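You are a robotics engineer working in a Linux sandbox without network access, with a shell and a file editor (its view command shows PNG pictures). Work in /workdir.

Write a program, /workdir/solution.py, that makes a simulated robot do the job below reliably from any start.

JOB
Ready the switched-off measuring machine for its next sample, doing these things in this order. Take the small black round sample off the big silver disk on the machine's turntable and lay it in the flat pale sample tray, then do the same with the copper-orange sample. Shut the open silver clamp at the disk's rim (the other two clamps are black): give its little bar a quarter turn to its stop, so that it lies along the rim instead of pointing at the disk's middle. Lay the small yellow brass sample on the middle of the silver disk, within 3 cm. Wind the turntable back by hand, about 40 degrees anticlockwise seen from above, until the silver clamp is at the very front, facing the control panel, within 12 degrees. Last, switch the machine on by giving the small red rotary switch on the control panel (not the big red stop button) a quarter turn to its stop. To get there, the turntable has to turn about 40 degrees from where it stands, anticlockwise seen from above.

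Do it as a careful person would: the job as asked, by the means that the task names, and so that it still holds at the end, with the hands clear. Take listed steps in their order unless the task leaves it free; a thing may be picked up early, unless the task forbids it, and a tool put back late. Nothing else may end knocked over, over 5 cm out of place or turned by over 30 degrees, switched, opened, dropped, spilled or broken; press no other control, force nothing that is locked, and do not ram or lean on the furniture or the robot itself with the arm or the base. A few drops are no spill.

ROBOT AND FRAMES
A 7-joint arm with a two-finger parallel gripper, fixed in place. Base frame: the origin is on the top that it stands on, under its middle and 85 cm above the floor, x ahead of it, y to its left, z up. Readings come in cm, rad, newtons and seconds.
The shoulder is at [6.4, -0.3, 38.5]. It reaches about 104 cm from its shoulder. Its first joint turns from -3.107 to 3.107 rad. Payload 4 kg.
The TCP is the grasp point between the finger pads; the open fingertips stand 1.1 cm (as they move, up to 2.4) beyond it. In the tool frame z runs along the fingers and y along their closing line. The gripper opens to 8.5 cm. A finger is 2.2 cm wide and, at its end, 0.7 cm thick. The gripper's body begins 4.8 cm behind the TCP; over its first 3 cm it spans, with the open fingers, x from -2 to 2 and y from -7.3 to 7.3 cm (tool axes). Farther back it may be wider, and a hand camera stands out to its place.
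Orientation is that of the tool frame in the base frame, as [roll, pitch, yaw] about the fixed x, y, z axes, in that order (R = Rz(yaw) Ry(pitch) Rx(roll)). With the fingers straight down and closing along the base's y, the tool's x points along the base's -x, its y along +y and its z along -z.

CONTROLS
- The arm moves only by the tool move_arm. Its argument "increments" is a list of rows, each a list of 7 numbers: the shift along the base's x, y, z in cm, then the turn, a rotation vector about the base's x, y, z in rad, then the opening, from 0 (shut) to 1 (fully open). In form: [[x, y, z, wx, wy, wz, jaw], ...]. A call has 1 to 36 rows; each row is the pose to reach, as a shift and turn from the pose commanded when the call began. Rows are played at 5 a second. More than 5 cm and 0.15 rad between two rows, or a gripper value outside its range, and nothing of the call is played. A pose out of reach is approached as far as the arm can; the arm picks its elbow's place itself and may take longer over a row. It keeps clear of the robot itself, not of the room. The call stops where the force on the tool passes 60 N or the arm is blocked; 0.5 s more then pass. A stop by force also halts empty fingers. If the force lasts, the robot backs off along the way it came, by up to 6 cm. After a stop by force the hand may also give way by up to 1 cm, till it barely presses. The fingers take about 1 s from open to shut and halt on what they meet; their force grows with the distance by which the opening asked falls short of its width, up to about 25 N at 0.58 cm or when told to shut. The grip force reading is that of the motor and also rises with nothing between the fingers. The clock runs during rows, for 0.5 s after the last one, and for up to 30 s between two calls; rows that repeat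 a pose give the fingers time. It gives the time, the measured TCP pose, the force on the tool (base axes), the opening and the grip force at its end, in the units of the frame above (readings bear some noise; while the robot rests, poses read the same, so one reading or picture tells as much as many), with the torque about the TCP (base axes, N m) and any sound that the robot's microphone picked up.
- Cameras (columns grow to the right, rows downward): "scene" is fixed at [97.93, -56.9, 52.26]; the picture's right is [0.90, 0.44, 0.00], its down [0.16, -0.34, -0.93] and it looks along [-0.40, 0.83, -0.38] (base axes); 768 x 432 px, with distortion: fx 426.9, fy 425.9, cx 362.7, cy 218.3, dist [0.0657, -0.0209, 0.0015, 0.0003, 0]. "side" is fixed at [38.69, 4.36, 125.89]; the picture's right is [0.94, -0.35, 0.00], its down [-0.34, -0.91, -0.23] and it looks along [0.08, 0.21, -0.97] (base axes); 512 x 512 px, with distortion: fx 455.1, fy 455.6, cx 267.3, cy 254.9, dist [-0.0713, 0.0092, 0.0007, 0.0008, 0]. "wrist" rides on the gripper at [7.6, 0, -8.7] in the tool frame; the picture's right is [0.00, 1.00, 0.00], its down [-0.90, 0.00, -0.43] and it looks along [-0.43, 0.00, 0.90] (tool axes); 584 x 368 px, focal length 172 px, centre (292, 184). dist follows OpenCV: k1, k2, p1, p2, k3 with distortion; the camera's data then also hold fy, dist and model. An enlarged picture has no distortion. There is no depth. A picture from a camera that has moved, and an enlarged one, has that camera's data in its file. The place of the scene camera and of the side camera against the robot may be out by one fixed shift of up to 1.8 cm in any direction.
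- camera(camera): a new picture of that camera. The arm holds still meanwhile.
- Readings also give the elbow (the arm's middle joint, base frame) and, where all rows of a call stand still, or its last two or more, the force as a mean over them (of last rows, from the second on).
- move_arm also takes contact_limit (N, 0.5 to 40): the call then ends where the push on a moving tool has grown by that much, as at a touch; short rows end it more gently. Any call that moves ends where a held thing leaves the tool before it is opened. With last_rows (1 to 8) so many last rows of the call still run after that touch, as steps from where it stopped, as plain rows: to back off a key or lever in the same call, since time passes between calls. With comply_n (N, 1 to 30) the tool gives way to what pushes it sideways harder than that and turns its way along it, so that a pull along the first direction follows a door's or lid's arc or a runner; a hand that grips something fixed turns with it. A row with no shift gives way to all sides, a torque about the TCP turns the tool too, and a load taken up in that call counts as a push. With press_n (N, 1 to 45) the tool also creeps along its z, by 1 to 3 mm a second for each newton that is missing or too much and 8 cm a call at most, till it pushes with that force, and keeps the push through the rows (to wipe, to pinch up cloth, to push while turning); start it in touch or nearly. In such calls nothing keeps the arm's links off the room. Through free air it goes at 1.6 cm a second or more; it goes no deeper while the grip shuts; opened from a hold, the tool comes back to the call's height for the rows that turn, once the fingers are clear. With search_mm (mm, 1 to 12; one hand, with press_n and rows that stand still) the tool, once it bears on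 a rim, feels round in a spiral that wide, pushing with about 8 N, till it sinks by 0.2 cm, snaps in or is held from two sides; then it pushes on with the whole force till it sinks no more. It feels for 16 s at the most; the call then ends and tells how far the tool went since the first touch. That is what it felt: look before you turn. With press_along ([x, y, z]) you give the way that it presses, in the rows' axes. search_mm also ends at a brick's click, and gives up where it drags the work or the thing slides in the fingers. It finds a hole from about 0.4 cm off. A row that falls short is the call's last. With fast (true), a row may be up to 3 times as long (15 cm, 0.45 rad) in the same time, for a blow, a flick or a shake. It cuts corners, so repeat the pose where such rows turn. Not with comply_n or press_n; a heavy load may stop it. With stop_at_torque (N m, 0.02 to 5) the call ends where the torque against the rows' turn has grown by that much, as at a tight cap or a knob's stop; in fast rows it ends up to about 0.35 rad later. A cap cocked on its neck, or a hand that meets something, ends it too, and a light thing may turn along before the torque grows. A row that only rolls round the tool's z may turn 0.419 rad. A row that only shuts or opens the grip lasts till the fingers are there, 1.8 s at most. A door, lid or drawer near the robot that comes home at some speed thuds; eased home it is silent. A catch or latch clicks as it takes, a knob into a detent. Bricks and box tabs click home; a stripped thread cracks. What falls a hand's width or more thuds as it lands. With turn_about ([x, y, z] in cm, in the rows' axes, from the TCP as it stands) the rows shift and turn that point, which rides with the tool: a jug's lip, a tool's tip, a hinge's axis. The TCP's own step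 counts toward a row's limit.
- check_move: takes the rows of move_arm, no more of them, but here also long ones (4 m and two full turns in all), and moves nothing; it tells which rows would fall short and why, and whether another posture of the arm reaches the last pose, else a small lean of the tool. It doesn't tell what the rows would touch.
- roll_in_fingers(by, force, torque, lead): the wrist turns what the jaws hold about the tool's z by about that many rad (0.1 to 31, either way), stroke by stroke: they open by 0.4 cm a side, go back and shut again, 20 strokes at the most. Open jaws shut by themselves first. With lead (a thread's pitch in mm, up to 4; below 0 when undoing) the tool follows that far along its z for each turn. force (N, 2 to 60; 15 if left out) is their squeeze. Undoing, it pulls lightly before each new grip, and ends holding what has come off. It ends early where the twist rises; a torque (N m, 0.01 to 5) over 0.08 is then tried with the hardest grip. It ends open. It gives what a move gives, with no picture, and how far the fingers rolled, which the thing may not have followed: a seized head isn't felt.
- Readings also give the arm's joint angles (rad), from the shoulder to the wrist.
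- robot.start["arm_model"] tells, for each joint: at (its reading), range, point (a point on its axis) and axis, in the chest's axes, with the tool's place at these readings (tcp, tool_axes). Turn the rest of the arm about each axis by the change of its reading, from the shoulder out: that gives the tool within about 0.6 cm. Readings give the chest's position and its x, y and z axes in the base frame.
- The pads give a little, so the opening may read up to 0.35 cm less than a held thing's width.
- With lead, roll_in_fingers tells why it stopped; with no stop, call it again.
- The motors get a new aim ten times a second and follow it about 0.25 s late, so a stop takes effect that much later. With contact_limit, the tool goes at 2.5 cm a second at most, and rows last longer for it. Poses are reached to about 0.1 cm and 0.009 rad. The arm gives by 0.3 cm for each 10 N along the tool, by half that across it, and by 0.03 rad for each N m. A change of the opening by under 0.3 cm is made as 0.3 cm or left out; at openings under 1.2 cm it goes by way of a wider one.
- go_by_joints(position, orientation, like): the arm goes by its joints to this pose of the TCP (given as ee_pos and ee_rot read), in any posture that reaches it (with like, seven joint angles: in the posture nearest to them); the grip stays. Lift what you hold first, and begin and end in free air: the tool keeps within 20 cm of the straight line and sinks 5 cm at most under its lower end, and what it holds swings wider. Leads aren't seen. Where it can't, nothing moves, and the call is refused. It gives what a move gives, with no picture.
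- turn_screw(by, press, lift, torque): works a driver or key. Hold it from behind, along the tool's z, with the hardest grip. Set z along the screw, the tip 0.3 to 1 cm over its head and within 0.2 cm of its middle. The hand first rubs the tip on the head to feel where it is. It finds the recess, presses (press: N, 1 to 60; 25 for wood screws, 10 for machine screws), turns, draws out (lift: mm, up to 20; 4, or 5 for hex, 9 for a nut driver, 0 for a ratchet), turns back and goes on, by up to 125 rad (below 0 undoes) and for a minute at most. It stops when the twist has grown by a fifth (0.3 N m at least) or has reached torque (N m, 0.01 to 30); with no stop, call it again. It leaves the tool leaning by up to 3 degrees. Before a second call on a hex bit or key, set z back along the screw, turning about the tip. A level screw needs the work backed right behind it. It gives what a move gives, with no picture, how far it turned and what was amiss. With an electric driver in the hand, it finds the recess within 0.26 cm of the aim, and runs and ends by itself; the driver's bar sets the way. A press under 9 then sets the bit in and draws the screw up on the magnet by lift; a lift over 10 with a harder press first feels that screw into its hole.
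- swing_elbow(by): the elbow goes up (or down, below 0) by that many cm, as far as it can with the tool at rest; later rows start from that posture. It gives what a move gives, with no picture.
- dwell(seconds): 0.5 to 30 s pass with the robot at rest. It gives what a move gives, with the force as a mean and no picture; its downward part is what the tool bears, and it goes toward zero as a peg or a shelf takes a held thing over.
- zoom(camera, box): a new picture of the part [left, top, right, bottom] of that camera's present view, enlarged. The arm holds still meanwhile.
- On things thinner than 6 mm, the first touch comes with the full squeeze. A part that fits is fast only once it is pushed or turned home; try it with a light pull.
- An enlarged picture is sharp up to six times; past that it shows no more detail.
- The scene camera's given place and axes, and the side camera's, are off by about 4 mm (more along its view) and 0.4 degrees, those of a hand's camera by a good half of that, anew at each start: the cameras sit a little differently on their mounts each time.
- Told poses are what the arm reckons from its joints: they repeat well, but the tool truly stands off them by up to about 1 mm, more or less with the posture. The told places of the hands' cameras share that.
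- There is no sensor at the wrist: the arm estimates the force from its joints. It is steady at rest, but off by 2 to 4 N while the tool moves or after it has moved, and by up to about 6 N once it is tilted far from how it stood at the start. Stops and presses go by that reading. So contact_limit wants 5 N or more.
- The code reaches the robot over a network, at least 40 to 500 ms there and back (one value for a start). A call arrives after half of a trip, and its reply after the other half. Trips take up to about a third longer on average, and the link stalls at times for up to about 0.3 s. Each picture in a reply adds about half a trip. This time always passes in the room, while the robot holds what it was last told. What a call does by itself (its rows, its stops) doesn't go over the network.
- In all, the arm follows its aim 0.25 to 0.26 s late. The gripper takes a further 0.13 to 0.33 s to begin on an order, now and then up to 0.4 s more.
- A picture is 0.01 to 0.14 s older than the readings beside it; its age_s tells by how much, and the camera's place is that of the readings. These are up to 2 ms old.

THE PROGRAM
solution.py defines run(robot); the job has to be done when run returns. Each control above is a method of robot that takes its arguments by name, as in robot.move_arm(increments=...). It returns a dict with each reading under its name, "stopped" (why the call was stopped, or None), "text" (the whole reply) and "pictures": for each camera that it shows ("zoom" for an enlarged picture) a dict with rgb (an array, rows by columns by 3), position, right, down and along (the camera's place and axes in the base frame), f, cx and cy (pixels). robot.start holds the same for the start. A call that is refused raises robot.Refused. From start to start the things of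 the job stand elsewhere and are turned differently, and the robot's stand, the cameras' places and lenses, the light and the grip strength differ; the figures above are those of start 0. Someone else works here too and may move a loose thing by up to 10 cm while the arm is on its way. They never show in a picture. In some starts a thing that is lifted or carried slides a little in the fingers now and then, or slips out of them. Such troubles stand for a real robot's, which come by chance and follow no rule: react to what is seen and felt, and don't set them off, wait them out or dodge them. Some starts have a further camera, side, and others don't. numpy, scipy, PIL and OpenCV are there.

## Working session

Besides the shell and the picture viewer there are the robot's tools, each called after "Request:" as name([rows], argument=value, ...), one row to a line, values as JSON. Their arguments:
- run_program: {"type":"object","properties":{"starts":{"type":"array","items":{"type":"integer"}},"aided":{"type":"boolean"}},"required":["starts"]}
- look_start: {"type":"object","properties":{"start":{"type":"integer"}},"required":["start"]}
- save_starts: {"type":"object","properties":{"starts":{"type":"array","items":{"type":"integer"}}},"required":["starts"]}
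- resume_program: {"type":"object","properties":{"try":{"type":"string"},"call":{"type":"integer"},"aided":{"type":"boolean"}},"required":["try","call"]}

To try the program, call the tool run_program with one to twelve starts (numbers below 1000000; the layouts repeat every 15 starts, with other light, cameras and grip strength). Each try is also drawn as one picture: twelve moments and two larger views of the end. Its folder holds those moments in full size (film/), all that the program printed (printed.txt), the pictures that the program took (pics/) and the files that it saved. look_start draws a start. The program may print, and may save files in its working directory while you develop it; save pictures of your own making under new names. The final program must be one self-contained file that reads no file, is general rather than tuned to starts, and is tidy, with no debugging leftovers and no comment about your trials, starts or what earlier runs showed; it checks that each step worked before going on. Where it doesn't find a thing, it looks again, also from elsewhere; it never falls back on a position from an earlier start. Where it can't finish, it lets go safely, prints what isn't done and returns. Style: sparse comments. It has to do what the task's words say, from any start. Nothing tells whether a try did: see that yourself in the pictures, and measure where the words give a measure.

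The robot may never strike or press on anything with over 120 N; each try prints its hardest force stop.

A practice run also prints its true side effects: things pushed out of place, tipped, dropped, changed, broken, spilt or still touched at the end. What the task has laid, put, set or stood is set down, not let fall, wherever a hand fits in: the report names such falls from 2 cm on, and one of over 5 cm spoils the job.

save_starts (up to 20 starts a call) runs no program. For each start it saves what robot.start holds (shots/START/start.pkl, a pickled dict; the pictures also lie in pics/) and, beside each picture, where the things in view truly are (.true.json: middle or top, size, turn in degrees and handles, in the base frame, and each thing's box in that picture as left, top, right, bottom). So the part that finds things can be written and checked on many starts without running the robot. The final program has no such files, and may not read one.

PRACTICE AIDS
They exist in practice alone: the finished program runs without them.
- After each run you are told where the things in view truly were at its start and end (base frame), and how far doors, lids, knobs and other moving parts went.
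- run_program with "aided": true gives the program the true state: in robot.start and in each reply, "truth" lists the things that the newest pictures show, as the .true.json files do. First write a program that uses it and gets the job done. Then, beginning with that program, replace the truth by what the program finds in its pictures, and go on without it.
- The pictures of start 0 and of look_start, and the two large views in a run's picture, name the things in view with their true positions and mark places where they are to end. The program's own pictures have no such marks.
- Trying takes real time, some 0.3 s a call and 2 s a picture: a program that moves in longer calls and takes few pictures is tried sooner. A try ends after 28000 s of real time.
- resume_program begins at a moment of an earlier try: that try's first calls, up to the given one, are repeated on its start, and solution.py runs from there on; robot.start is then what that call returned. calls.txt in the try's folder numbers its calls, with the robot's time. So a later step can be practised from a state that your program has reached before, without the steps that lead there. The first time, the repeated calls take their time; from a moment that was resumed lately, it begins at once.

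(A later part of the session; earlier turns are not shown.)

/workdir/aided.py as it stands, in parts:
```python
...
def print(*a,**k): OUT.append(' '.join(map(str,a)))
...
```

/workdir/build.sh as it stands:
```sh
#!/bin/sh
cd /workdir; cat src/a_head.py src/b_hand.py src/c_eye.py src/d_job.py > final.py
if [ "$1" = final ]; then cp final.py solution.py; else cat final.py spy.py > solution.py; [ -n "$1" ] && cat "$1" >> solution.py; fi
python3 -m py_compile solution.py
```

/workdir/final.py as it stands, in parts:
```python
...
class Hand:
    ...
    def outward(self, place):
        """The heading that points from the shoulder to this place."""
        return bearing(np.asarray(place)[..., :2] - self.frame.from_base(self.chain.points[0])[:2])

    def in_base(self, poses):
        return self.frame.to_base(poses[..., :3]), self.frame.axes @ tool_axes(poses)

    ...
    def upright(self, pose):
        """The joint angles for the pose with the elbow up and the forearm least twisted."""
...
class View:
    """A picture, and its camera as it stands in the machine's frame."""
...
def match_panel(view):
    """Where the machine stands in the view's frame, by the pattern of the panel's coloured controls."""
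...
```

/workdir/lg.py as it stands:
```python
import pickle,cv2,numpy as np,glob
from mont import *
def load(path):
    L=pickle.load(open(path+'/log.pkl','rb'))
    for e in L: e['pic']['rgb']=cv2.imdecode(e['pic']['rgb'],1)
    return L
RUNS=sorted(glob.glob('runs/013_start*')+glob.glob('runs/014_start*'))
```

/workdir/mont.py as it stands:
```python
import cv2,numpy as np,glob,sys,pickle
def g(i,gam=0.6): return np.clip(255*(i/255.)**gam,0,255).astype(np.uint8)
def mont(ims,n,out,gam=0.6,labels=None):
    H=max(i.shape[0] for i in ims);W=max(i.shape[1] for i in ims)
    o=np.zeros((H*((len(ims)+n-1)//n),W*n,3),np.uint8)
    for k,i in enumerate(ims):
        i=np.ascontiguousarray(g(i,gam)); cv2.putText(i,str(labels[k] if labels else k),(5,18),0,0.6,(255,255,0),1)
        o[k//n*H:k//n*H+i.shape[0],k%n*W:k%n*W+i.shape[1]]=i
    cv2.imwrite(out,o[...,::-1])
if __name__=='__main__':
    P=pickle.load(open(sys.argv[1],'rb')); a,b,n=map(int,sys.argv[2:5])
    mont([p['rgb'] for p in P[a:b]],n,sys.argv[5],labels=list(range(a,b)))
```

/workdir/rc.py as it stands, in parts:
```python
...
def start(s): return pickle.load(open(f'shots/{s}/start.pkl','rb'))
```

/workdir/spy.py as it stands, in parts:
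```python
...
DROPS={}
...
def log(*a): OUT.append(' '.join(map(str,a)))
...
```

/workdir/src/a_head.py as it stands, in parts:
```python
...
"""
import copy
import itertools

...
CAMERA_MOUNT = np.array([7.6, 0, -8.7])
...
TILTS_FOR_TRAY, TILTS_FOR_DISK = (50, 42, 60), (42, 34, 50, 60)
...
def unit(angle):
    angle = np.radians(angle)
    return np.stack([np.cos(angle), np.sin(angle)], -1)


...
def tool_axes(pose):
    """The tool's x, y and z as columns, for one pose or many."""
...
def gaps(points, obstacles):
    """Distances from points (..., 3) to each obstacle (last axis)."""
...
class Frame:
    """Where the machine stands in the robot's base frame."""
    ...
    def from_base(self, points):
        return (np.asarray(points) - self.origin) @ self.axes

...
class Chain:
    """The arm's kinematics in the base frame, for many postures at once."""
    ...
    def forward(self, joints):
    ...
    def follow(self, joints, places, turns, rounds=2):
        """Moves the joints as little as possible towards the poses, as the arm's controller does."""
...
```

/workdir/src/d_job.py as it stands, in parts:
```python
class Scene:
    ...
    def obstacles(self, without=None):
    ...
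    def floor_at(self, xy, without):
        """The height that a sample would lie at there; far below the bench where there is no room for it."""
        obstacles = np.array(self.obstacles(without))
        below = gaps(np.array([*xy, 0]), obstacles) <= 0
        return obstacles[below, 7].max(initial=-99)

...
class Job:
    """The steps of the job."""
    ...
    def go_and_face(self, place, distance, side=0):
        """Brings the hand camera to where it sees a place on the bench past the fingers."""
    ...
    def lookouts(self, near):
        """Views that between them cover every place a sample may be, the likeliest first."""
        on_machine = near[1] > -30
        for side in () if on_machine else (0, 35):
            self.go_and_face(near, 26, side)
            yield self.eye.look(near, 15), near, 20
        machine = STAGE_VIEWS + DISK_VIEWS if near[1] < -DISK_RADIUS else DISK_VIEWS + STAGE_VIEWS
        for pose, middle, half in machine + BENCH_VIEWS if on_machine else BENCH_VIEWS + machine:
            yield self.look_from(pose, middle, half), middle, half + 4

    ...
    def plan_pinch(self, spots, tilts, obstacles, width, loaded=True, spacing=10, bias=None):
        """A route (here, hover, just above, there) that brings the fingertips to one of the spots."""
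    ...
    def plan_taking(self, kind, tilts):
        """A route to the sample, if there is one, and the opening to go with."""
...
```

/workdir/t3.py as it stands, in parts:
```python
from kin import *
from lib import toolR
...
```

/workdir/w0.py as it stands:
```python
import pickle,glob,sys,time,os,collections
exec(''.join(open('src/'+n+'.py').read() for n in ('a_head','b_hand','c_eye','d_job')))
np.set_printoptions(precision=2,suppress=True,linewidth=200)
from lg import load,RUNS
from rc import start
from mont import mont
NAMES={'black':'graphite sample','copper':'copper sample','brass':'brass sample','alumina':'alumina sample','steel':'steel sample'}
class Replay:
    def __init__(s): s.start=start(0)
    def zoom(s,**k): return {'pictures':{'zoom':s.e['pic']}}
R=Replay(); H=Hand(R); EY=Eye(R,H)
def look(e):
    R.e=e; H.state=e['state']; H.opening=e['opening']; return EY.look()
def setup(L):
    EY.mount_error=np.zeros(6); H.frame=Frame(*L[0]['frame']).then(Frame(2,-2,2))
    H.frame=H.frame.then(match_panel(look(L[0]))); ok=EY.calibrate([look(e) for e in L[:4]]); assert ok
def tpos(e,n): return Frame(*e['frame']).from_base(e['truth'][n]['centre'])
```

```bash
cd /workdir && cat > w12.py <<'EOF'
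from w0 import *
from multiprocessing import Pool
def one(a):
    run,seed=a
    L=pickle.load(open(run+'/log.pkl','rb')); rng=np.random.default_rng(seed); out=[]
    R.start=start(int(run.split('start')[1])%15); J=Job(R); h=J.hand; sc=J.scene
    e=L[4]; T=e['truth']
    h.frame=Frame(*e['frame']); h.opening=5.8
    e0=[x for x in L if x['tag']=='find_sample'][1]; T=e0['truth']
    sc.tray=Frame(*tpos(e0,'sample tray')[:2],T['sample tray']['yaw']-e['frame'][2]); sc.strangers=[np.array([6.15,-3.05,.25]),np.array([3.15,3.15,.25])]
    br=tpos(e0,'brass sample')-[0,0,.6]
    for k in range(24):
        while True:
            p=np.array([*(br[:2]+rng.uniform(4,10)*unit(rng.uniform(0,360))),0]) if k%2 else np.array([rng.uniform(-15,45),rng.uniform(-70,-40),0])
            sc.samples={}
            if p[1]>-70 and sc.floor_at(p[:2],None)<.3 and gaps(p+[0,0,.5],[t for t in sc.obstacles() if t[7]>1]).min()>2: break
        p[2]=sc.floor_at(p[:2],None)
        sc.samples={'brass':p}
        pose=np.array([*p,h.outward(p),30.]); pose[:3]-=tool_axes(pose)@(CAMERA_MOUNT+26*np.array([-.14,0,.99]))
        q=h.upright(pose); pl,tu=h.in_base(pose)
        h.state={'ee_pos':pl,'ee_rot':Rotation.from_matrix(tu).as_euler('xyz'),'joint angles':q,'grip_width':5.8}
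        n=[0]
        def cnt(*a,**k): n[0]+=1; return Job.plan_pinch(J,*a,**k)
        J.plan_pinch=cnt
        r,o=J.plan_taking('brass',TILTS_FOR_DISK)
        out.append((run[-2:],k%2,p,sc.tray.from_base(p)[:2],n[0],None if r is None else r[-1][3:]))
    return out
if __name__=='__main__':
    runs=sorted(glob.glob('runs/01[78]*'))
    c=collections.Counter()
    with Pool(2) as P:
        for o in P.imap(one,[(r,i) for i,r in enumerate(runs)]):
            for x in o:
                c[(x[1],x[4],x[5] is None)]+=1
                if x[5] is None or x[5][1]<30: print(*x)
    print(c)
EOF
time python3 w12.py
```

```text
30 0 [  2.98 -57.32   0.  ] [-3.03 33.4 ] 3 None
30 0 [ 41.04 -59.27   0.25] [-7.61 -4.44] 2 [ 4.63 10.  ]
30 0 [ -1.37 -51.3    0.  ] [ 3.27 37.32] 3 None
31 0 [  3.71 -57.3    0.  ] [ 20.93 -34.93] 3 None
31 0 [ -6.96 -57.91   0.  ] [ 26.28 -44.18] 3 None
31 0 [  1.44 -69.79   0.  ] [ 33.1  -31.33] 3 None
31 0 [ -2.09 -50.82   0.  ] [ 17.76 -43.03] 3 None
32 0 [  0.7  -61.05   0.  ] [ 18.97 -36.  ] 3 None
32 0 [ -3.73 -68.35   0.  ] [ 27.02 -38.83] 3 None
32 1 [  7.35 -68.45   0.  ] [ 24.85 -27.97] 3 None
32 1 [  7.25 -69.49   0.  ] [ 25.89 -27.86] 3 None
32 0 [ 10.37 -51.     0.  ] [  7.16 -28.59] 3 None
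32 1 [ 12.89 -57.87   0.  ] [ 13.36 -24.71] 3 None
32 0 [  5.76 -54.67   0.  ] [ 11.69 -32.35] 3 None
32 1 [ 14.13 -60.89   0.  ] [ 16.07 -22.88] 3 None
32 1 [  4.54 -67.66   0.  ] [ 24.65 -30.88] 3 None
32 1 [  1.48 -63.62   0.  ] [ 21.33 -34.71] 3 None
32 1 [ 11.95 -56.75   0.  ] [ 12.46 -25.86] 3 None
32 0 [ -8.96 -68.84   0.  ] [ 28.57 -43.85] 3 None
32 1 [  2.55 -61.51   0.  ] [ 19.04 -34.09] 3 None
32 0 [  9.43 -64.11   0.  ] [ 20.18 -26.82] 3 None
32 1 [ 12.56 -59.16   0.  ] [ 14.69 -24.77] 3 None
33 0 [ -9.86 -62.9    0.  ] [ 40.15 -35.58] 3 None
33 0 [ -9.35 -57.01   0.  ] [ 34.52 -37.38] 3 None
33 0 [ 10.84 -52.4    0.  ] [ 22.48 -20.54] 3 None
33 0 [  2.05 -50.54   0.  ] [ 24.16 -29.36] 3 None
33 0 [  2.9  -60.58   0.  ] [ 33.09 -24.69] 3 None
33 0 [-13.18 -48.79   0.  ] [ 28.42 -44.08] 3 None
33 0 [ -2.57 -51.1    0.  ] [ 26.45 -33.4 ] 3 None
34 1 [ 11.36 -60.99   0.  ] [ 36.37 -14.46] 3 None
34 0 [ -4.34 -51.73   0.  ] [ 43.88 -31.06] 3 None
34 1 [ 13.26 -58.2    0.  ] [ 33.2  -15.65] 3 None
34 0 [  6.   -63.29   0.  ] [ 42.07 -15.67] 3 None
34 0 [ -3.55 -56.2    0.  ] [ 45.81 -26.95] 3 None
35 0 [-11.76 -58.5    0.  ] [-64.59  14.32] 3 None
35 1 [ 10.6  -57.31   0.  ] [-42.78   9.22] 3 None
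35 0 [ -0.87 -60.41   0.  ] [-54.66   9.45] 3 None
35 1 [  8.16 -57.98   0.  ] [-45.31   9.26] 3 None
35 1 [ 13.09 -65.1    0.  ] [-42.56   1.05] 3 None
36 0 [ 17.29 -59.7    0.  ] [16.89 31.  ] 3 None
36 1 [ 11.5  -55.09   0.  ] [23.91 33.34] 3 None
36 1 [ 12.01 -52.44   0.  ] [25.86 31.48] 3 None
36 1 [ 18.42 -62.98   0.  ] [13.53 31.84] 3 None
36 1 [ 17.01 -55.36   0.  ] [20.68 28.86] 3 None
36 0 [ -3.82 -55.08   0.  ] [32.26 46.19] 3 None
36 1 [  7.59 -61.62   0.  ] [20.57 40.18] 3 None
36 0 [ -6.62 -56.81   0.  ] [32.34 49.48] 3 None
36 1 [ 12.71 -52.67   0.  ] [25.28 31.01] 3 None
36 0 [ 12.25 -53.82   0.  ] [24.57 32.02] 3 None
36 1 [ 14.28 -49.8    0.  ] [26.83 28.13] 3 None
36 1 [ 16.19 -55.15   0.  ] [21.31 29.44] 3 None
36 1 [ 14.46 -63.27   0.  ] [15.44 35.32] 3 None
36 1 [ 15.82 -54.59   0.  ] [21.98 29.45] 3 None
37 0 [  0.29 -56.65   0.  ] [10.42 25.79] 3 None
37 0 [ -2.08 -65.19   0.  ] [ 2.8  30.32] 3 None
37 0 [-12.86 -54.55   0.  ] [15.89 37.93] 3 None
37 0 [ 14.81 -62.57   0.  ] [ 0.9  13.33] 3 None
37 0 [ -9.51 -53.77   0.  ] [15.77 34.49] 3 None
37 0 [  6.68 -52.05   0.  ] [13.18 18.42] 3 None
37 0 [  4.38 -65.49   0.  ] [ 0.81 24.16] 3 None
38 0 [ 37.19 -58.27   0.  ] [ 5.39 -8.6 ] 2 [ 8.37 10.  ]
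38 0 [ -8.58 -55.63   0.  ] [ -2.94 -53.69] 3 None
38 0 [ -3.92 -64.18   0.  ] [  6.13 -50.13] 3 None
38 0 [  0.36 -52.27   0.  ] [ -5.15 -44.4 ] 3 None
38 0 [-13.99 -64.55   0.  ] [  5.24 -60.17] 3 None
38 0 [ -6.96 -60.12   0.  ] [  1.72 -52.64] 3 None
38 0 [ 12.61 -48.43   0.  ] [ -7.44 -31.77] 3 None
38 0 [  7.5  -54.93   0.  ] [ -1.62 -37.65] 3 None
38 0 [ 11.99 -61.72   0.  ] [  5.67 -34.04] 3 None
39 0 [ 14.1  -68.05   0.  ] [ 28.64 -27.43] 3 None
39 0 [  7.21 -51.82   0.  ] [ 16.31 -40.03] 3 None
39 0 [ -7.03 -63.22   0.  ] [ 32.31 -48.79] 3 None
40 0 [ 15.77 -65.92   0.  ] [-25.41  24.06] 3 None
40 0 [ 16.07 -60.33   0.  ] [-19.81  23.75] 3 None
40 0 [  5.03 -49.64   0.  ] [-9.11 34.78] 3 None
40 0 [ 37.19 -51.99   0.  ] [-11.5    2.62] 2 [64.89 10.  ]
40 0 [ -6.79 -62.53   0.  ] [-21.99  46.61] 3 None
40 0 [ 12.42 -56.86   0.  ] [-16.34  27.39] 3 None
40 0 [ 44.23 -45.76   0.25] [-5.28 -4.43] 2 [-0.11 10.  ]
41 0 [ -7.29 -55.02   0.  ] [ 0.98 46.71] 3 None
41 0 [-10.77 -66.11   0.  ] [-9.6  51.51] 3 None
41 1 [ 11.42 -56.1    0.  ] [-2.34 28.28] 3 None
41 0 [  7.14 -54.66   0.  ] [-0.4  32.35] 3 None
41 1 [  9.92 -52.08   0.  ] [ 1.82 29.28] 3 None
41 1 [ 11.12 -48.63   0.  ] [ 5.11 27.67] 3 None
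41 0 [  6.2  -52.25   0.  ] [ 2.11 32.99] 3 None
41 0 [ 10.8  -65.57   0.  ] [-11.67  30.03] 3 None
41 1 [ 15.34 -58.31   0.  ] [-5.01 24.65] 3 None
41 0 [  5.36 -69.49   0.  ] [-14.91  35.91] 3 None
41 0 [ 12.58 -49.27   0.  ] [ 4.3  26.29] 3 None
41 0 [ 12.98 -66.18   0.  ] [-12.54  27.94] 3 None
41 1 [ 14.84 -51.92   0.  ] [ 1.4  24.37] 3 None
42 0 [ -3.64 -64.62   0.  ] [ 1.55 52.21] 3 None
42 1 [ 11.62 -61.85   0.  ] [ 2.78 36.75] 3 None
42 1 [  6.99 -68.94   0.  ] [-3.81 42.06] 3 None
42 0 [ -8.59 -62.26   0.  ] [ 4.39 56.89] 3 None
42 1 [  4.64 -66.04   0.  ] [-0.69 44.11] 3 None
42 0 [  0.53 -64.36   0.  ] [ 1.39 48.04] 3 None
42 1 [ 14.91 -69.61   0.  ] [-5.27 34.24] 3 None
42 0 [  9.49 -63.42   0.  ] [ 1.43 39.03] 3 None
42 1 [ 13.48 -59.64   0.  ] [ 4.8  34.67] 3 None
42 0 [ -6.89 -52.     0.  ] [14.43 54.18] 3 None
42 1 [  7.95 -62.08   0.  ] [ 2.91 40.42] 3 None
42 1 [  8.95 -58.67   0.  ] [ 6.21 39.09] 3 None
42 1 [  3.78 -64.92   0.  ] [ 0.51 44.86] 3 None
42 1 [ 18.3  -64.51   0.  ] [-0.54 30.36] 3 None
42 0 [ -2.36 -64.34   0.  ] [ 1.7  50.91] 3 None
42 1 [  3.5 -65.9   0. ] [-0.44 45.23] 3 None
42 0 [ -6.27 -54.36   0.  ] [12.02 53.8 ] 3 None
42 1 [ 14.54 -64.93   0.  ] [-0.58 34.14] 3 None
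43 1 [ 11.47 -58.55   0.  ] [ 38.77 -13.59] 3 None
43 0 [-10.06 -56.85   0.  ] [ 56.74 -25.57] 3 None
43 1 [ -0.22 -52.25   0.  ] [ 45.91 -24.8 ] 3 None
43 1 [ -1.62 -56.96   0.  ] [ 49.43 -21.37] 3 None
43 0 [ 29.23 -40.22   0.  ] [ 14.33 -20.95] 2 [ 9.86 22.  ]
43 1 [  3.86 -59.51   0.  ] [ 45.89 -16.46] 3 None
43 1 [  2.19 -58.73   0.  ] [ 46.97 -17.96] 3 None
43 1 [ 11.55 -58.22   0.  ] [ 38.54 -13.84] 3 None
43 1 [ -1.05 -55.91   0.  ] [ 48.43 -22.  ] 3 None
43 0 [ -7.52 -51.86   0.  ] [ 52.1  -28.69] 3 None
43 1 [  6.95 -65.55   0.  ] [46.14 -9.68] 3 None
43 1 [  6.57 -50.89   0.  ] [ 39.32 -22.68] 3 None
43 1 [  2.64 -58.89   0.  ] [ 46.65 -17.6 ] 3 None
44 0 [ -1.28 -50.49   0.  ] [-41.46 -11.18] 3 None
44 0 [ -5.51 -69.12   0.  ] [-45.67 -29.81] 3 None
Counter({(1, 1, False): 127, (0, 1, False): 96, (0, 3, True): 70, (1, 3, True): 50, (0, 3, False): 9, (0, 2, False): 5, (1, 3, False): 3})
real	1m17.719s
user	2m20.857s
sys	0m8.210s
```

```bash
cd /workdir && cat > kin.py <<'EOF'
from w0 import *
class Kin:
    class Refused(Exception): pass
    def __init__(s,st,state):
        s.start=st; s.ch=Chain(st); s.q=np.array(state['joint angles'])[None]; s.w=5.8; s.short=0
    def rep(s,stopped=None):
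        tcp,tool,_,_=s.ch.forward(s.q)
        return {'ee_pos':tcp[0],'ee_rot':Rotation.from_matrix(tool[0]).as_euler('xyz'),'joint angles':s.q[0].copy(),'grip_width':s.w,'stopped':stopped}
    def move_arm(s,increments,**k):
        tcp,tool,_,_=s.ch.forward(s.q)
        for r in np.array(increments):
            s.q,_,err=s.ch.follow(s.q,tcp+r[:3],Rotation.from_rotvec(r[3:6]).as_matrix()@tool,rounds=4); s.w=r[6]*8.52
            if err[0]>.01: s.short+=1; return s.rep('short')
        return s.rep()
    def go_by_joints(s,position,like,orientation):
        q,_,err=s.ch.follow(np.array(like)[None],np.array(position)[None],Rotation.from_euler('xyz',orientation).as_matrix()[None],rounds=6)
        if err[0]>.01: raise s.Refused()
        s.q=q; return s.rep()
    def swing_elbow(s,by): return s.rep()
EOF
python3 - <<'EOF'
s=open('/workdir/w12.py').read()
s=s.replace("from w0 import *","from kin import *")
a=s.index("        pose=np.array([*p,h.outward"); b=s.index("        n=[0]")
s=s[:a]+"""        h.robot=K=Kin(R.start,e['state']); h.state=K.rep()
        try: J.go_and_face(p,26)
        except Failure as f: print('FACE',run[-2:],p,f)
"""+s[b:]
s=s.replace("else r[-1][3:]))","else r[-1][3:],h.pose))").replace("e=L[4]","e=L[0]")
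open('/workdir/w12.py','w').write(s)
EOF
time python3 w12.py | tail -40
```

```text
FACE 36 [ -6.62 -56.81   0.  ] the way is blocked
FACE 38 [-13.99 -64.55   0.  ] the way is blocked
FACE 40 [ -6.79 -62.53   0.  ] the way is blocked
FACE 42 [ -8.59 -62.26   0.  ] the way is blocked
FACE 42 [ -6.27 -54.36   0.  ] the way is blocked
FACE 35 [-11.76 -58.5    0.  ] the way is blocked
FACE 37 [-12.86 -54.55   0.  ] the way is blocked
FACE 37 [ -9.51 -53.77   0.  ] the way is blocked
FACE 39 [ -7.03 -63.22   0.  ] the way is blocked
FACE 41 [ -7.29 -55.02   0.  ] the way is blocked
FACE 41 [-10.77 -66.11   0.  ] the way is blocked
30 0 [ 41.04 -59.27   0.25] [-7.6  -4.46] 2 [ 4.29 10.  ] [ 29.09 -59.33  13.03   0.29  30.  ]
33 0 [ -9.86 -62.9    0.  ] [ 40.11 -35.63] 3 None [-13.18 -64.28  17.11  18.87   0.34]
33 0 [ -9.35 -57.01   0.  ] [ 34.47 -37.43] 3 None [-12.73 -59.08  17.04  31.56  -0.  ]
33 0 [-13.18 -48.79   0.  ] [ 28.36 -44.12] 3 None [-16.57 -48.54  17.14   1.33   0.53]
35 0 [-11.76 -58.5    0.  ] [-64.65  14.04] 3 None [  0.02 -44.02  45.97  79.96  25.24]
36 0 [ -6.62 -56.81   0.  ] [32.19 49.57] 3 None [ -0.03 -43.93  46.05  80.26  25.02]
37 0 [-12.86 -54.55   0.  ] [15.93 37.91] 3 None [ -0.09 -43.88  46.02  80.06  24.81]
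37 0 [ -9.51 -53.77   0.  ] [15.81 34.48] 3 None [ -0.09 -43.88  46.02  80.06  24.81]
38 0 [ 37.19 -58.27   0.  ] [ 5.4 -8.6] 2 [ 8.43 10.  ] [ 25.25 -58.57  12.78   1.43  30.  ]
38 0 [-13.99 -64.55   0.  ] [  5.27 -60.17] 3 None [ -0.04 -44.    45.98  80.09  24.81]
40 0 [ 37.19 -51.99   0.  ] [-11.51   2.55] 2 [64.94 10.  ] [ 25.33 -53.43  12.78   6.94  30.  ]
40 0 [ 35.25 -46.72   0.25] [-6.25  4.52] 2 [108.57  10.  ] [ 23.55 -49.12  13.03  11.57  30.  ]
40 0 [ 44.23 -45.76   0.25] [-5.25 -4.45] 2 [-0.07 10.  ] [ 32.49 -48.03  13.03  10.93  30.  ]
41 0 [ -7.29 -55.02   0.  ] [ 1.09 46.71] 3 None [  0.09 -43.92  45.98  80.34  24.78]
42 0 [ -8.59 -62.26   0.  ] [ 4.27 56.9 ] 3 None [  0.06 -44.01  45.97  79.68  25.07]
42 0 [ -6.89 -52.     0.  ] [14.32 54.21] 3 None [-10.25 -51.28  17.13  -6.67   0.5 ]
42 0 [ -6.27 -54.36   0.  ] [11.9  53.83] 3 None [  0.06 -44.01  45.97  79.68  25.07]
43 0 [ 29.23 -40.22   0.  ] [ 14.32 -20.96] 2 [ 9.84 22.  ] [ 17.53 -42.67  12.78  11.84  30.  ]
Counter({(1, 1, False): 177, (0, 1, False): 154, (0, 3, True): 12, (0, 3, False): 8, (0, 2, False): 6, (1, 3, False): 3})
real	1m34.050s
user	2m51.875s
sys	0m6.984s
```

```bash
cd /workdir && for s in $(ls shots); do echo -n "$s:$(ls shots/$s/pics 2>/dev/null| grep -c 'side.png') "; done; echo; for d in runs/01[789]*; do echo -n "$(basename $d):$(ls $d/pics | grep -c side.png) "; done; ls runs/018_start44/pics | head -5; head -1 runs/01[789]*/log.txt | grep spot | cut -c1-80
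```

```text
0:1 1:1 10:1 100:1 101:1 102:1 103:1 104:1 105:1 106:1 107:1 108:1 109:1 11:1 110:1 111:1 112:1 113:1 114:1 115:1 116:1 117:1 118:1 119:1 12:1 13:1 14:1 2:1 3:1 4:1 5:1 6:1 7:1 8:1 9:1 
017_start30:1 017_start31:1 017_start32:1 017_start33:1 017_start34:1 017_start35:1 017_start36:1 017_start37:1 018_start38:1 018_start39:1 018_start40:1 018_start41:1 018_start42:1 018_start43:1 018_start44:1 019_start45:1 019_start46:1 019_start47:1 019_start48:1 000_scene.json
000_scene.png
000_side.json
000_side.png
000_wrist.json
 spot_machine -> Frame[41.4  59.78  0.2 ] #0 t=0.0 (0.1s)
 spot_machine -> Frame[41.63 59.97  0.04] #0 t=0.0 (0.1s)
 spot_machine -> Frame[42.44 60.59  0.09] #0 t=0.0 (0.1s)
 spot_machine -> Frame[42.29 59.83 -0.36] #0 t=0.0 (0.1s)
 spot_machine -> Frame[42.59 59.65 -0.36] #0 t=0.0 (0.2s)
 spot_machine -> Frame[41.64 60.22  0.06] #0 t=0.0 (0.1s)
 spot_machine -> Frame[36.6  59.97  0.18] #0 t=0.0 (0.0s)
 spot_machine -> Frame[37.02 60.33 -0.26] #0 t=0.0 (0.2s)
 spot_machine -> Frame[43.09 60.03 -0.15] #0 t=0.0 (0.1s)
 spot_machine -> Frame[36.48 60.14  0.38] #0 t=0.0 (0.1s)
 spot_machine -> Frame[36.86 60.45  0.24] #0 t=0.0 (0.0s)
 spot_machine -> Frame[36.72 59.87 -0.06] #0 t=0.0 (0.1s)
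 spot_machine -> Frame[36.37 60.17  0.39] #0 t=0.0 (0.1s)
 spot_machine -> Frame[ 59.96 -37.14 -90.19] #0 t=0.0 (0.1s)
 spot_machine -> Frame[ 71.78  13.36 -44.43] #0 t=0.0 (0.0s)
 spot_machine -> Frame[41.81 59.83  0.09] #0 t=0.0 (0.0s)
 spot_machine -> Frame[42.12 59.91 -0.1 ] #0 t=0.0 (0.0s)
 spot_machine -> Frame[41.92 59.55  0.05] #0 t=0.0 (0.0s)
 spot_machine -> Frame[42.06 59.83 -0.04] #0 t=0.0 (0.0s)
```

```bash
cd /workdir && cat > w13.py <<'EOF'
from w0 import *
import json
from PIL import Image
FR={}
for r in sorted(glob.glob('runs/01[78]*')):
    s=int(r.split('start')[1]); l=open(r+'/log.txt').read().split('\nframe [')[1].split(']')[0].split(); FR[s%15]=np.array(l,float)
def pic(d,c):
    p=json.load(open(d+'/pics/000_%s.json'%c)); p['rgb']=np.array(Image.open(d+'/pics/000_%s.png'%c).convert('RGB')); return p
rows=[]
for s in sorted(map(int,os.listdir('shots'))):
    st=start(s); out=[]
    for c in ('wrist','scene','side'):
        f=match_panel(View(st['pictures'][c],Frame()))
        out.append('%-22s'%('-' if f is None else str((np.array(f.place)-FR[s%15]).round(1))))
    print('%3d'%s,*out)
EOF
python3 w13.py
```

```text
  0 [ 0.1  0.1 -0.1]       [1.6 0.2 0.4]          [ 2.2 -0.  -0. ]      
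  1 [ 0.3 -0.3 -0.2]       [ 0.6 -1.5  0.3]       [-1.1 -0.7  0.4]      
  2 [ 0.2  0.3 -0.2]       [-1.2  0.5 -0.4]       [-1.1 -0.3  0.2]      
  3 [-0.2  0.4 -0.3]       [-2.3 -2.3  1.4]       [-1.1 -0.4  0. ]      
  4 [-0.3 -0.7  0.7]       [-0.7 -1.3  0.3]       -                     
  5 [0.  0.  0.2]          [-0.7 -1.4  1.3]       [0.1 1.5 0. ]         
  6 [ 0.4 -0.5 -0.3]       [-0.6  2.5 -0.3]       [-0.5  1.3 -0.2]      
  7 [-0.1  0.2  0.3]       [ 0.1 -0.6  1. ]       [0.6 0.6 0.3]         
  8 [ 0.1  0.3 -0. ]       [0.1 1.8 1.2]          -                     
  9 [-0.5 -0.2  0.1]       [0.3 0.6 0.4]          -                     
 10 [ 0.4  0.2 -0.2]       [0.1 0.8 1. ]          [ 1.   1.1 -0.1]      
 11 -                      [-2.  -0.1  0.4]       [0.6 1.2 0. ]         
 12 [-0.8  0.4  0.4]       [-1.4 -1.4  0.6]       [-0.4 -0.9  0. ]      
 13 [-0.1  0.4  0.1]       [-1.  -0.8  0.5]       [-0.3 -1.7  0.2]      
 14 [ 0.4 -0.1 -0.3]       [-0.7  0.8  0.2]       [-1.2 -0.3  0.2]      
100 [ 0.2 -0.3 -0. ]       [ 1.1 -0.1  0.1]       [1.6 1.  0.2]         
101 [-0.1 -0.1  0.2]       [-0.3 -1.1  0.2]       [-1.1 -0.7  0.1]      
102 [ 0.1  0.1 -0.5]       [-2.3  1.1  0.7]       [-0.3  1.2  0.1]      
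103 [ 0.1 -0.5 -0.3]       [-1.4 -0.3  1.2]       [ 1.3  0.1 -0.1]      
104 [-0.  -0.3 -0.2]       [ 0.5 -1.3 -0.2]       [ 0.3 -1.5 -0.2]      
105 [ 0.4  0.3 -0. ]       [-0.6  1.3  0.2]       [-0.1  0.7  0.1]      
106 [-0.  -0.4 -0.1]       [-0.1 -0.7  0.9]       [0.2 0.5 0.1]         
107 [-0.3  0.   0.4]       [-1.5  1.7 -0. ]       [-0.7  1.5 -0.2]      
108 [-0.3  0.5  0.2]       [-1.  -2.   0.6]       [-1.  -0.6  0.3]      
109 [-0.5  0.1  0.2]       [-0.2  0.5 -0. ]       [-1.5  0.1  0. ]      
110 [-1.  -0.  -0.2]       [ 0.1 -1.2 -0. ]       [-0.2 -1.6 -0. ]      
111 [-0.2  0.4 -0.1]       [-0.3 -0.2  0.3]       [ 0.2 -0.4 -0.6]      
112 [0.3 0.3 0.1]          [-0.5  1.5  0.9]       [-0.2  1.1  0.3]      
113 [0.1 0.1 0. ]          [-0.6  0.4  0.6]       -                     
114 [-0.1  0.1  0. ]       [-2.2 -0.1  0.8]       [-0.6  0.9  0.6]      
115 [ 0.6  0.1 -0.3]       [-1.6 -0.5  0.6]       [ 0.5 -1.4 -0.1]      
116 [ 0.3 -0.2 -0.1]       [-1.   1.3 -0.2]       [ 0.   0.5 -0. ]      
117 [0.4 0.3 0.2]          [-2.  -0.9  0.2]       [ 0.2 -1.3 -0.1]      
118 [-0.4 -0.4  0.2]       [ 1.6  3.1 -0.1]       [-0.6  0.7 -0.1]      
119 [ 0.3 -0.  -0.1]       [-2.   1.7  0.5]       [-1.2  0.9  0.1]      
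```

```bash
cd /workdir && python3 - <<'EOF'
p='src/d_job.py'; s=open(p).read()
def rep(a,b):
    global s
    assert s.count(a)==1,(s.count(a),a)
    s=s.replace(a,b)
rep('''            self.go_and_face(near, 26, side)
''','''            with contextlib.suppress(Failure):
                self.go_and_face(near, 26, side)
''')
open(p,'w').write(s)
p='src/a_head.py'; s=open(p).read()
rep('import copy\n','import contextlib\nimport copy\n')
open(p,'w').write(s)
EOF
cat > drops1.py <<'EOF'
DROPS.update({
 49:[('black',lambda p:p[2]<9),('copper',lambda p:p[2]<6.5),('brass',lambda p:p[1]>-3)],
 50:[('black',lambda p:p[2]<7),('copper',lambda p:p[2]<10.5),('brass',lambda p:p[1]>-12)],
 51:[('black',lambda p:p[1]<-46),('copper',lambda p:p[2]<8),('brass',lambda p:p[1]>-38)],
 56:[('black',lambda p:p[1]<-12),('copper',lambda p:p[2]<8.5),('brass',lambda p:p[1]>-24)],
})
EOF
./build.sh drops1.py
```

```text
(no output)
```

Request:
run_program(starts=[49,50,51,56], aided=true)

```text
start 49: the program ran to its end; ended at 407 s after 205 calls; force stops 0; side effects: none; picture: runs/020_start49/film.png
truly, at the start (base frame, cm): graphite sample middle [41.8, 60.0, 15.5], turned 0.0 degrees; sample tray middle [91.4, 8.1, 0.5], turned -145.0 degrees; copper sample middle [53.4, 56.1, 15.3], turned 171.0 degrees; front disk clamp middle [30.9, 48.1, 15.2], turned to 90.0 degrees (shut 0.0, open 90.0); brass sample middle [62.2, 1.6, 0.6], turned 136.0 degrees; middle of the circular disk top [41.8, 60.0, 14.8], turned -40.0 degrees; turntable middle [41.8, 60.0, 11.2], turned to -40.0 degrees (shut 0.0, open 360.0); mains switch middle [19.5, 25.7, 4.0], turned to 0.0 degrees (shut 0.0, open 90.0); home key middle [48.5, 16.8, 3.5], slid to -0.0 (shut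 0.0, open 0.2); jog down key middle [38.6, 15.4, 3.5], slid to -0.0 (shut 0.0, open 0.2); jog right key middle [42.2, 17.2, 3.5], slid to -0.0 (shut 0.0, open 0.2); zero key middle [53.5, 16.8, 3.5], slid to -0.0 (shut 0.0, open 0.2); jog up key middle [38.6, 19.3, 3.5], slid to -0.0 (shut 0.0, open 0.2); jog left key middle [35.0, 17.2, 3.5], slid to -0.0 (shut 0.0, open 0.2); measure key middle [58.5, 16.8, 3.5], slid to -0.0 (shut 0.0, open 0.2); speed dial middle [28.8, 18.7, 4.0], turned to 60.0 degrees (shut 0.0, open 120.0)
truly, at the end (base frame, cm): graphite sample middle [89.3, 5.5, 1.0], turned -119.0 degrees; sample tray middle [91.4, 8.1, 0.5], turned -145.0 degrees; copper sample middle [84.3, 5.7, 0.8], turned 171.0 degrees; front disk clamp middle [41.6, 43.8, 15.2], turned to -0.0 degrees (shut 0.0, open 90.0); brass sample middle [41.9, 60.0, 15.4], turned -125.0 degrees; middle of the circular disk top [41.9, 60.0, 14.8], turned 2.0 degrees; turntable middle [41.9, 60.0, 11.2], turned to 1.5 degrees (shut 0.0, open 360.0); mains switch middle [19.5, 25.7, 4.0], turned to 90.0 degrees (shut 0.0, open 90.0); jog right key middle [42.2, 17.2, 3.5], slid to -0.0 (shut 0.0, open 0.2); jog down key middle [38.6, 15.4, 3.5], slid to -0.0 (shut 0.0, open 0.2); jog up key middle [38.6, 19.3, 3.5], slid to -0.0 (shut 0.0, open 0.2); home key middle [48.5, 16.8, 3.5], slid to -0.0 (shut 0.0, open 0.2); jog left key middle [35.0, 17.2, 3.5], slid to -0.0 (shut 0.0, open 0.2); zero key middle [53.5, 16.8, 3.5], slid to -0.0 (shut 0.0, open 0.2); speed dial middle [28.8, 18.7, 4.0], turned to 60.0 degrees (shut 0.0, open 120.0); measure key middle [58.5, 16.8, 3.5], slid to -0.0 (shut 0.0, open 0.2)
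truly, parts that move: front disk clamp turns from 0 (shut) to 90 (open) degrees: 90 at the start, -0 to 90 on the way, -0 at the end; turntable turns from 0 (shut) to 360 (open) degrees: -40 at the start, -40 to 1.5 on the way, 1.5 at the end; mains switch turns from 0 (shut) to 90 (open) degrees: 0 at the start, 0 to 90 on the way, 90 at the end; home key slides from 0 (shut) to 2 (open) mm: -0 at the start, -0 to -0 on the way, -0 at the end; jog down key slides from 0 (shut) to 2 (open) mm: -0 at the start, -0 to -0 on the way, -0 at the end; jog right key slides from 0 (shut) to 2 (open) mm: -0 at the start, -0 to -0 on the way, -0 at the end; zero key slides from 0 (shut) to 2 (open) mm: -0 at the start, -0 to -0 on the way, -0 at the end; jog up key slides from 0 (shut) to 2 (open) mm: -0 at the start, -0 to -0 on the way, -0 at the end

start 50: the program ran to its end; ended at 407 s after 208 calls; force stops 0; side effects: none; picture: runs/020_start50/film.png
truly, at the start (base frame, cm): graphite sample middle [41.8, 60.0, 15.5], turned 0.0 degrees; sample tray middle [96.1, 6.0, 0.5], turned 16.0 degrees; copper sample middle [43.2, 48.8, 15.3], turned -146.0 degrees; front disk clamp middle [30.9, 48.1, 15.2], turned to 90.0 degrees (shut 0.0, open 90.0); brass sample middle [58.8, 2.6, 0.6], turned 150.0 degrees; middle of the circular disk top [41.8, 60.0, 14.8], turned -40.0 degrees; turntable middle [41.8, 60.0, 11.2], turned to -40.0 degrees (shut 0.0, open 360.0); mains switch middle [19.5, 25.7, 4.0], turned to 0.0 degrees (shut 0.0, open 90.0); jog right key middle [42.2, 17.2, 3.5], slid to -0.0 (shut 0.0, open 0.2); jog up key middle [38.6, 19.3, 3.5], slid to -0.0 (shut 0.0, open 0.2); jog down key middle [38.6, 15.4, 3.5], slid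 to -0.0 (shut 0.0, open 0.2); jog left key middle [35.0, 17.2, 3.5], slid to -0.0 (shut 0.0, open 0.2); home key middle [48.5, 16.8, 3.5], slid to -0.0 (shut 0.0, open 0.2); speed dial middle [28.8, 18.7, 4.0], turned to 60.0 degrees (shut 0.0, open 120.0); zero key middle [53.5, 16.8, 3.5], slid to -0.0 (shut 0.0, open 0.2); black sensor lead middle [50.0, 58.0, 38.5]
truly, at the end (base frame, cm): graphite sample middle [98.6, 4.7, 1.0], turned -86.0 degrees; sample tray middle [96.1, 6.0, 0.5], turned 16.0 degrees; copper sample middle [94.5, 8.8, 0.8], turned -9.0 degrees; front disk clamp middle [42.3, 43.8, 15.2], turned to 0.0 degrees (shut 0.0, open 90.0); brass sample middle [42.5, 60.1, 15.4], turned -119.0 degrees; middle of the circular disk top [41.9, 60.0, 14.8], turned 4.0 degrees; turntable middle [41.9, 60.0, 11.2], turned to 3.8 degrees (shut 0.0, open 360.0); mains switch middle [19.5, 25.7, 4.0], turned to 90.0 degrees (shut 0.0, open 90.0); jog right key middle [42.2, 17.2, 3.5], slid to -0.0 (shut 0.0, open 0.2); jog down key middle [38.6, 15.4, 3.5], slid to -0.0 (shut 0.0, open 0.2); jog up key middle [38.6, 19.3, 3.5], slid to -0.0 (shut 0.0, open 0.2); home key middle [48.5, 16.8, 3.5], slid to -0.0 (shut 0.0, open 0.2); jog left key middle [35.0, 17.2, 3.5], slid to -0.0 (shut 0.0, open 0.2); zero key middle [53.5, 16.8, 3.5], slid to -0.0 (shut 0.0, open 0.2); speed dial middle [28.8, 18.7, 4.0], turned to 60.0 degrees (shut 0.0, open 120.0); measure key middle [58.5, 16.8, 3.5], slid to -0.0 (shut 0.0, open 0.2)
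truly, parts that move: front disk clamp turns from 0 (shut) to 90 (open) degrees: 90 at the start, -0 to 90 on the way, 0 at the end; turntable turns from 0 (shut) to 360 (open) degrees: -40 at the start, -40 to 3.8 on the way, 3.8 at the end; mains switch turns from 0 (shut) to 90 (open) degrees: 0 at the start, 0 to 90 on the way, 90 at the end; jog right key slides from 0 (shut) to 2 (open) mm: -0 at the start, -0 to -0 on the way, -0 at the end; jog up key slides from 0 (shut) to 2 (open) mm: -0 at the start, -0 to -0 on the way, -0 at the end; jog down key slides from 0 (shut) to 2 (open) mm: -0 at the start, -0 to -0 on the way, -0 at the end; jog left key slides from 0 (shut) to 2 (open) mm: -0 at the start, -0 to -0 on the way, -0 at the end; home key slides from 0 (shut) to 2 (open) mm: -0 at the start, -0 to -0 on the way, -0 at the end

start 51: the program ran to its end; ended at 345 s after 164 calls; force stops 0; side effects: sample brass on the floor; sample brass was dropped, not set down; picture: runs/020_start51/film.png
truly, at the start (base frame, cm): graphite sample middle [36.8, 60.0, 15.5], turned 0.0 degrees; sample tray middle [89.3, 3.2, 0.5], turned 123.0 degrees; copper sample middle [33.3, 48.9, 15.3], turned -25.0 degrees; front disk clamp middle [25.9, 48.1, 15.2], turned to 90.0 degrees (shut 0.0, open 90.0); brass sample middle [52.7, 0.6, 0.6], turned -82.0 degrees; middle of the circular disk top [36.8, 60.0, 14.8], turned -40.0 degrees; turntable middle [36.8, 60.0, 11.2], turned to -40.0 degrees (shut 0.0, open 360.0); mains switch middle [14.5, 25.7, 4.0], turned to 0.0 degrees (shut 0.0, open 90.0); black sensor lead middle [45.0, 58.0, 38.5]; arm head middle [17.0, 65.3, 44.2], slid to 0.0 (shut 0.0, open 7.2); black filter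 lead middle [45.6, 59.2, 39.1]; black trigger lead middle [20.5, 63.0, 59.9]; grey probe lead middle [19.9, 64.1, 63.9]; grey shutter lead middle [19.8, 65.4, 63.2]; sensor drum middle [51.0, 59.7, 29.1], turned to 0.0 degrees (shut 0.0, open 10.0); second belt pulley middle [14.4, 49.8, 11.3], turned to 358.1 degrees (shut 0.0, open 360.0)
truly, at the end (base frame, cm): graphite sample middle [87.6, 4.5, 1.0], turned -33.0 degrees; sample tray middle [89.4, 3.3, 0.5], turned 123.0 degrees; copper sample middle [84.3, 7.9, 0.8], turned 174.0 degrees; front disk clamp middle [25.9, 48.1, 15.2], turned to -0.0 degrees (shut 0.0, open 90.0); brass sample middle [127.0, -206.7, -84.4], turned 35.0 degrees; middle of the circular disk top [36.8, 60.0, 14.8], turned -40.0 degrees; turntable middle [36.8, 60.0, 11.2], turned to -40.0 degrees (shut 0.0, open 360.0); mains switch middle [14.5, 25.7, 4.0], turned to 0.0 degrees (shut 0.0, open 90.0); jog right key middle [37.2, 17.2, 3.5], slid to -0.0 (shut 0.0, open 0.2); jog down key middle [33.6, 15.4, 3.5], slid to -0.0 (shut 0.0, open 0.2); jog up key middle [33.6, 19.3, 3.5], slid to -0.0 (shut 0.0, open 0.2); jog left key middle [30.0, 17.2, 3.5], slid to -0.0 (shut 0.0, open 0.2); home key middle [43.5, 16.8, 3.5], slid to -0.0 (shut 0.0, open 0.2); zero key middle [48.5, 16.8, 3.5], slid to -0.0 (shut 0.0, open 0.2); speed dial middle [23.8, 18.7, 4.0], turned to 60.0 degrees (shut 0.0, open 120.0); measure key middle [53.5, 16.8, 3.5], slid to -0.0 (shut 0.0, open 0.2)
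truly, parts that move: front disk clamp turns from 0 (shut) to 90 (open) degrees: 90 at the start, -0.1 to 90 on the way, -0 at the end; turntable turns from 0 (shut) to 360 (open) degrees: -40 at the start, -40 to -40 on the way, -40 at the end; mains switch turns from 0 (shut) to 90 (open) degrees: 0 at the start, 0 to 0 on the way, 0 at the end; arm head slides from 0 (shut) to 72 (open) mm: 0 at the start, 0 to 0 on the way, 0 at the end; sensor drum turns from 0 (shut) to 10 (open) degrees: 0 at the start, 0 to 0 on the way, 0 at the end; second belt pulley turns from 0 (shut) to 360 (open) degrees: 358.1 at the start, 358.1 to 358.3 on the way, 358.3 at the end; jog right key slides from 0 (shut) to 2 (open) mm: -0 at the start, -0 to -0 on the way, -0 at the end; jog down key slides from 0 (shut) to 2 (open) mm: -0 at the start, -0 to -0 on the way, -0 at the end
Stopped: the brass sample isn't in sight. Not done: lay the brass sample on the disk; wind the turntable back; switch the machine on.

start 56: the program ran to its end; ended at 104 s after 54 calls; force stops 0; side effects: none; picture: runs/020_start56/film.png
truly, at the start (base frame, cm): graphite sample middle [36.8, 60.0, 15.5], turned 0.0 degrees; sample tray middle [75.9, 9.7, 0.5], turned 97.0 degrees; copper sample middle [25.6, 57.6, 15.3], turned -50.0 degrees; front disk clamp middle [25.9, 48.1, 15.2], turned to 90.0 degrees (shut 0.0, open 90.0); brass sample middle [55.1, 10.7, 0.6], turned -49.0 degrees; middle of the circular disk top [36.8, 60.0, 14.8], turned -40.0 degrees; turntable middle [36.8, 60.0, 11.2], turned to -40.0 degrees (shut 0.0, open 360.0); mains switch middle [14.5, 25.7, 4.0], turned to 0.0 degrees (shut 0.0, open 90.0); home key middle [43.5, 16.8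, 3.5], slid to -0.0 (shut 0.0, open 0.2); zero key middle [48.5, 16.8, 3.5], slid to -0.0 (shut 0.0, open 0.2); jog right key middle [37.2, 17.2, 3.5], slid to -0.0 (shut 0.0, open 0.2); measure key middle [53.5, 16.8, 3.5], slid to -0.0 (shut 0.0, open 0.2); jog down key middle [33.6, 15.4, 3.5], slid to -0.0 (shut 0.0, open 0.2); jog up key middle [33.6, 19.3, 3.5], slid to -0.0 (shut 0.0, open 0.2); scan key middle [58.5, 16.8, 3.5], slid to -0.0 (shut 0.0, open 0.2); jog left key middle [30.0, 17.2, 3.5], slid to -0.0 (shut 0.0, open 0.2)
truly, at the end (base frame, cm): graphite sample middle [41.2, 68.2, 15.5], turned 1.0 degrees; sample tray middle [75.9, 9.7, 0.5], turned 97.0 degrees; copper sample middle [25.6, 57.6, 15.3], turned -50.0 degrees; front disk clamp middle [25.9, 48.1, 15.2], turned to 90.0 degrees (shut 0.0, open 90.0); brass sample middle [55.1, 10.7, 0.6], turned -49.0 degrees; middle of the circular disk top [36.8, 60.0, 14.8], turned -40.0 degrees; turntable middle [36.8, 60.0, 11.2], turned to -40.0 degrees (shut 0.0, open 360.0); mains switch middle [14.5, 25.7, 4.0], turned to 0.0 degrees (shut 0.0, open 90.0); jog right key middle [37.2, 17.2, 3.5], slid to -0.0 (shut 0.0, open 0.2); jog down key middle [33.6, 15.4, 3.5], slid to -0.0 (shut 0.0, open 0.2); jog up key middle [33.6, 19.3, 3.5], slid to -0.0 (shut 0.0, open 0.2); home key middle [43.5, 16.8, 3.5], slid to -0.0 (shut 0.0, open 0.2); jog left key middle [30.0, 17.2, 3.5], slid to -0.0 (shut 0.0, open 0.2); zero key middle [48.5, 16.8, 3.5], slid to -0.0 (shut 0.0, open 0.2); speed dial middle [23.8, 18.7, 4.0], turned to 60.0 degrees (shut 0.0, open 120.0); measure key middle [53.5, 16.8, 3.5], slid to -0.0 (shut 0.0, open 0.2)
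truly, parts that move: front disk clamp turns from 0 (shut) to 90 (open) degrees: 90 at the start, 90 to 90 on the way, 90 at the end; turntable turns from 0 (shut) to 360 (open) degrees: -40 at the start, -40 to -40 on the way, -40 at the end; mains switch turns from 0 (shut) to 90 (open) degrees: 0 at the start, 0 to 0 on the way, 0 at the end; home key slides from 0 (shut) to 2 (open) mm: -0 at the start, -0 to -0 on the way, -0 at the end; zero key slides from 0 (shut) to 2 (open) mm: -0 at the start, -0 to -0 on the way, -0 at the end; jog right key slides from 0 (shut) to 2 (open) mm: -0 at the start, -0 to -0 on the way, -0 at the end; measure key slides from 0 (shut) to 2 (open) mm: -0 at the start, -0 to -0 on the way, -0 at the end; jog down key slides from 0 (shut) to 2 (open) mm: -0 at the start, -0 to -0 on the way, -0 at the end
Stopped: the black sample isn't in sight. Not done: lay the black sample in the tray; lay the copper sample in the tray; shut the silver clamp; lay the brass sample on the disk; wind the turntable back; switch the machine on.
```

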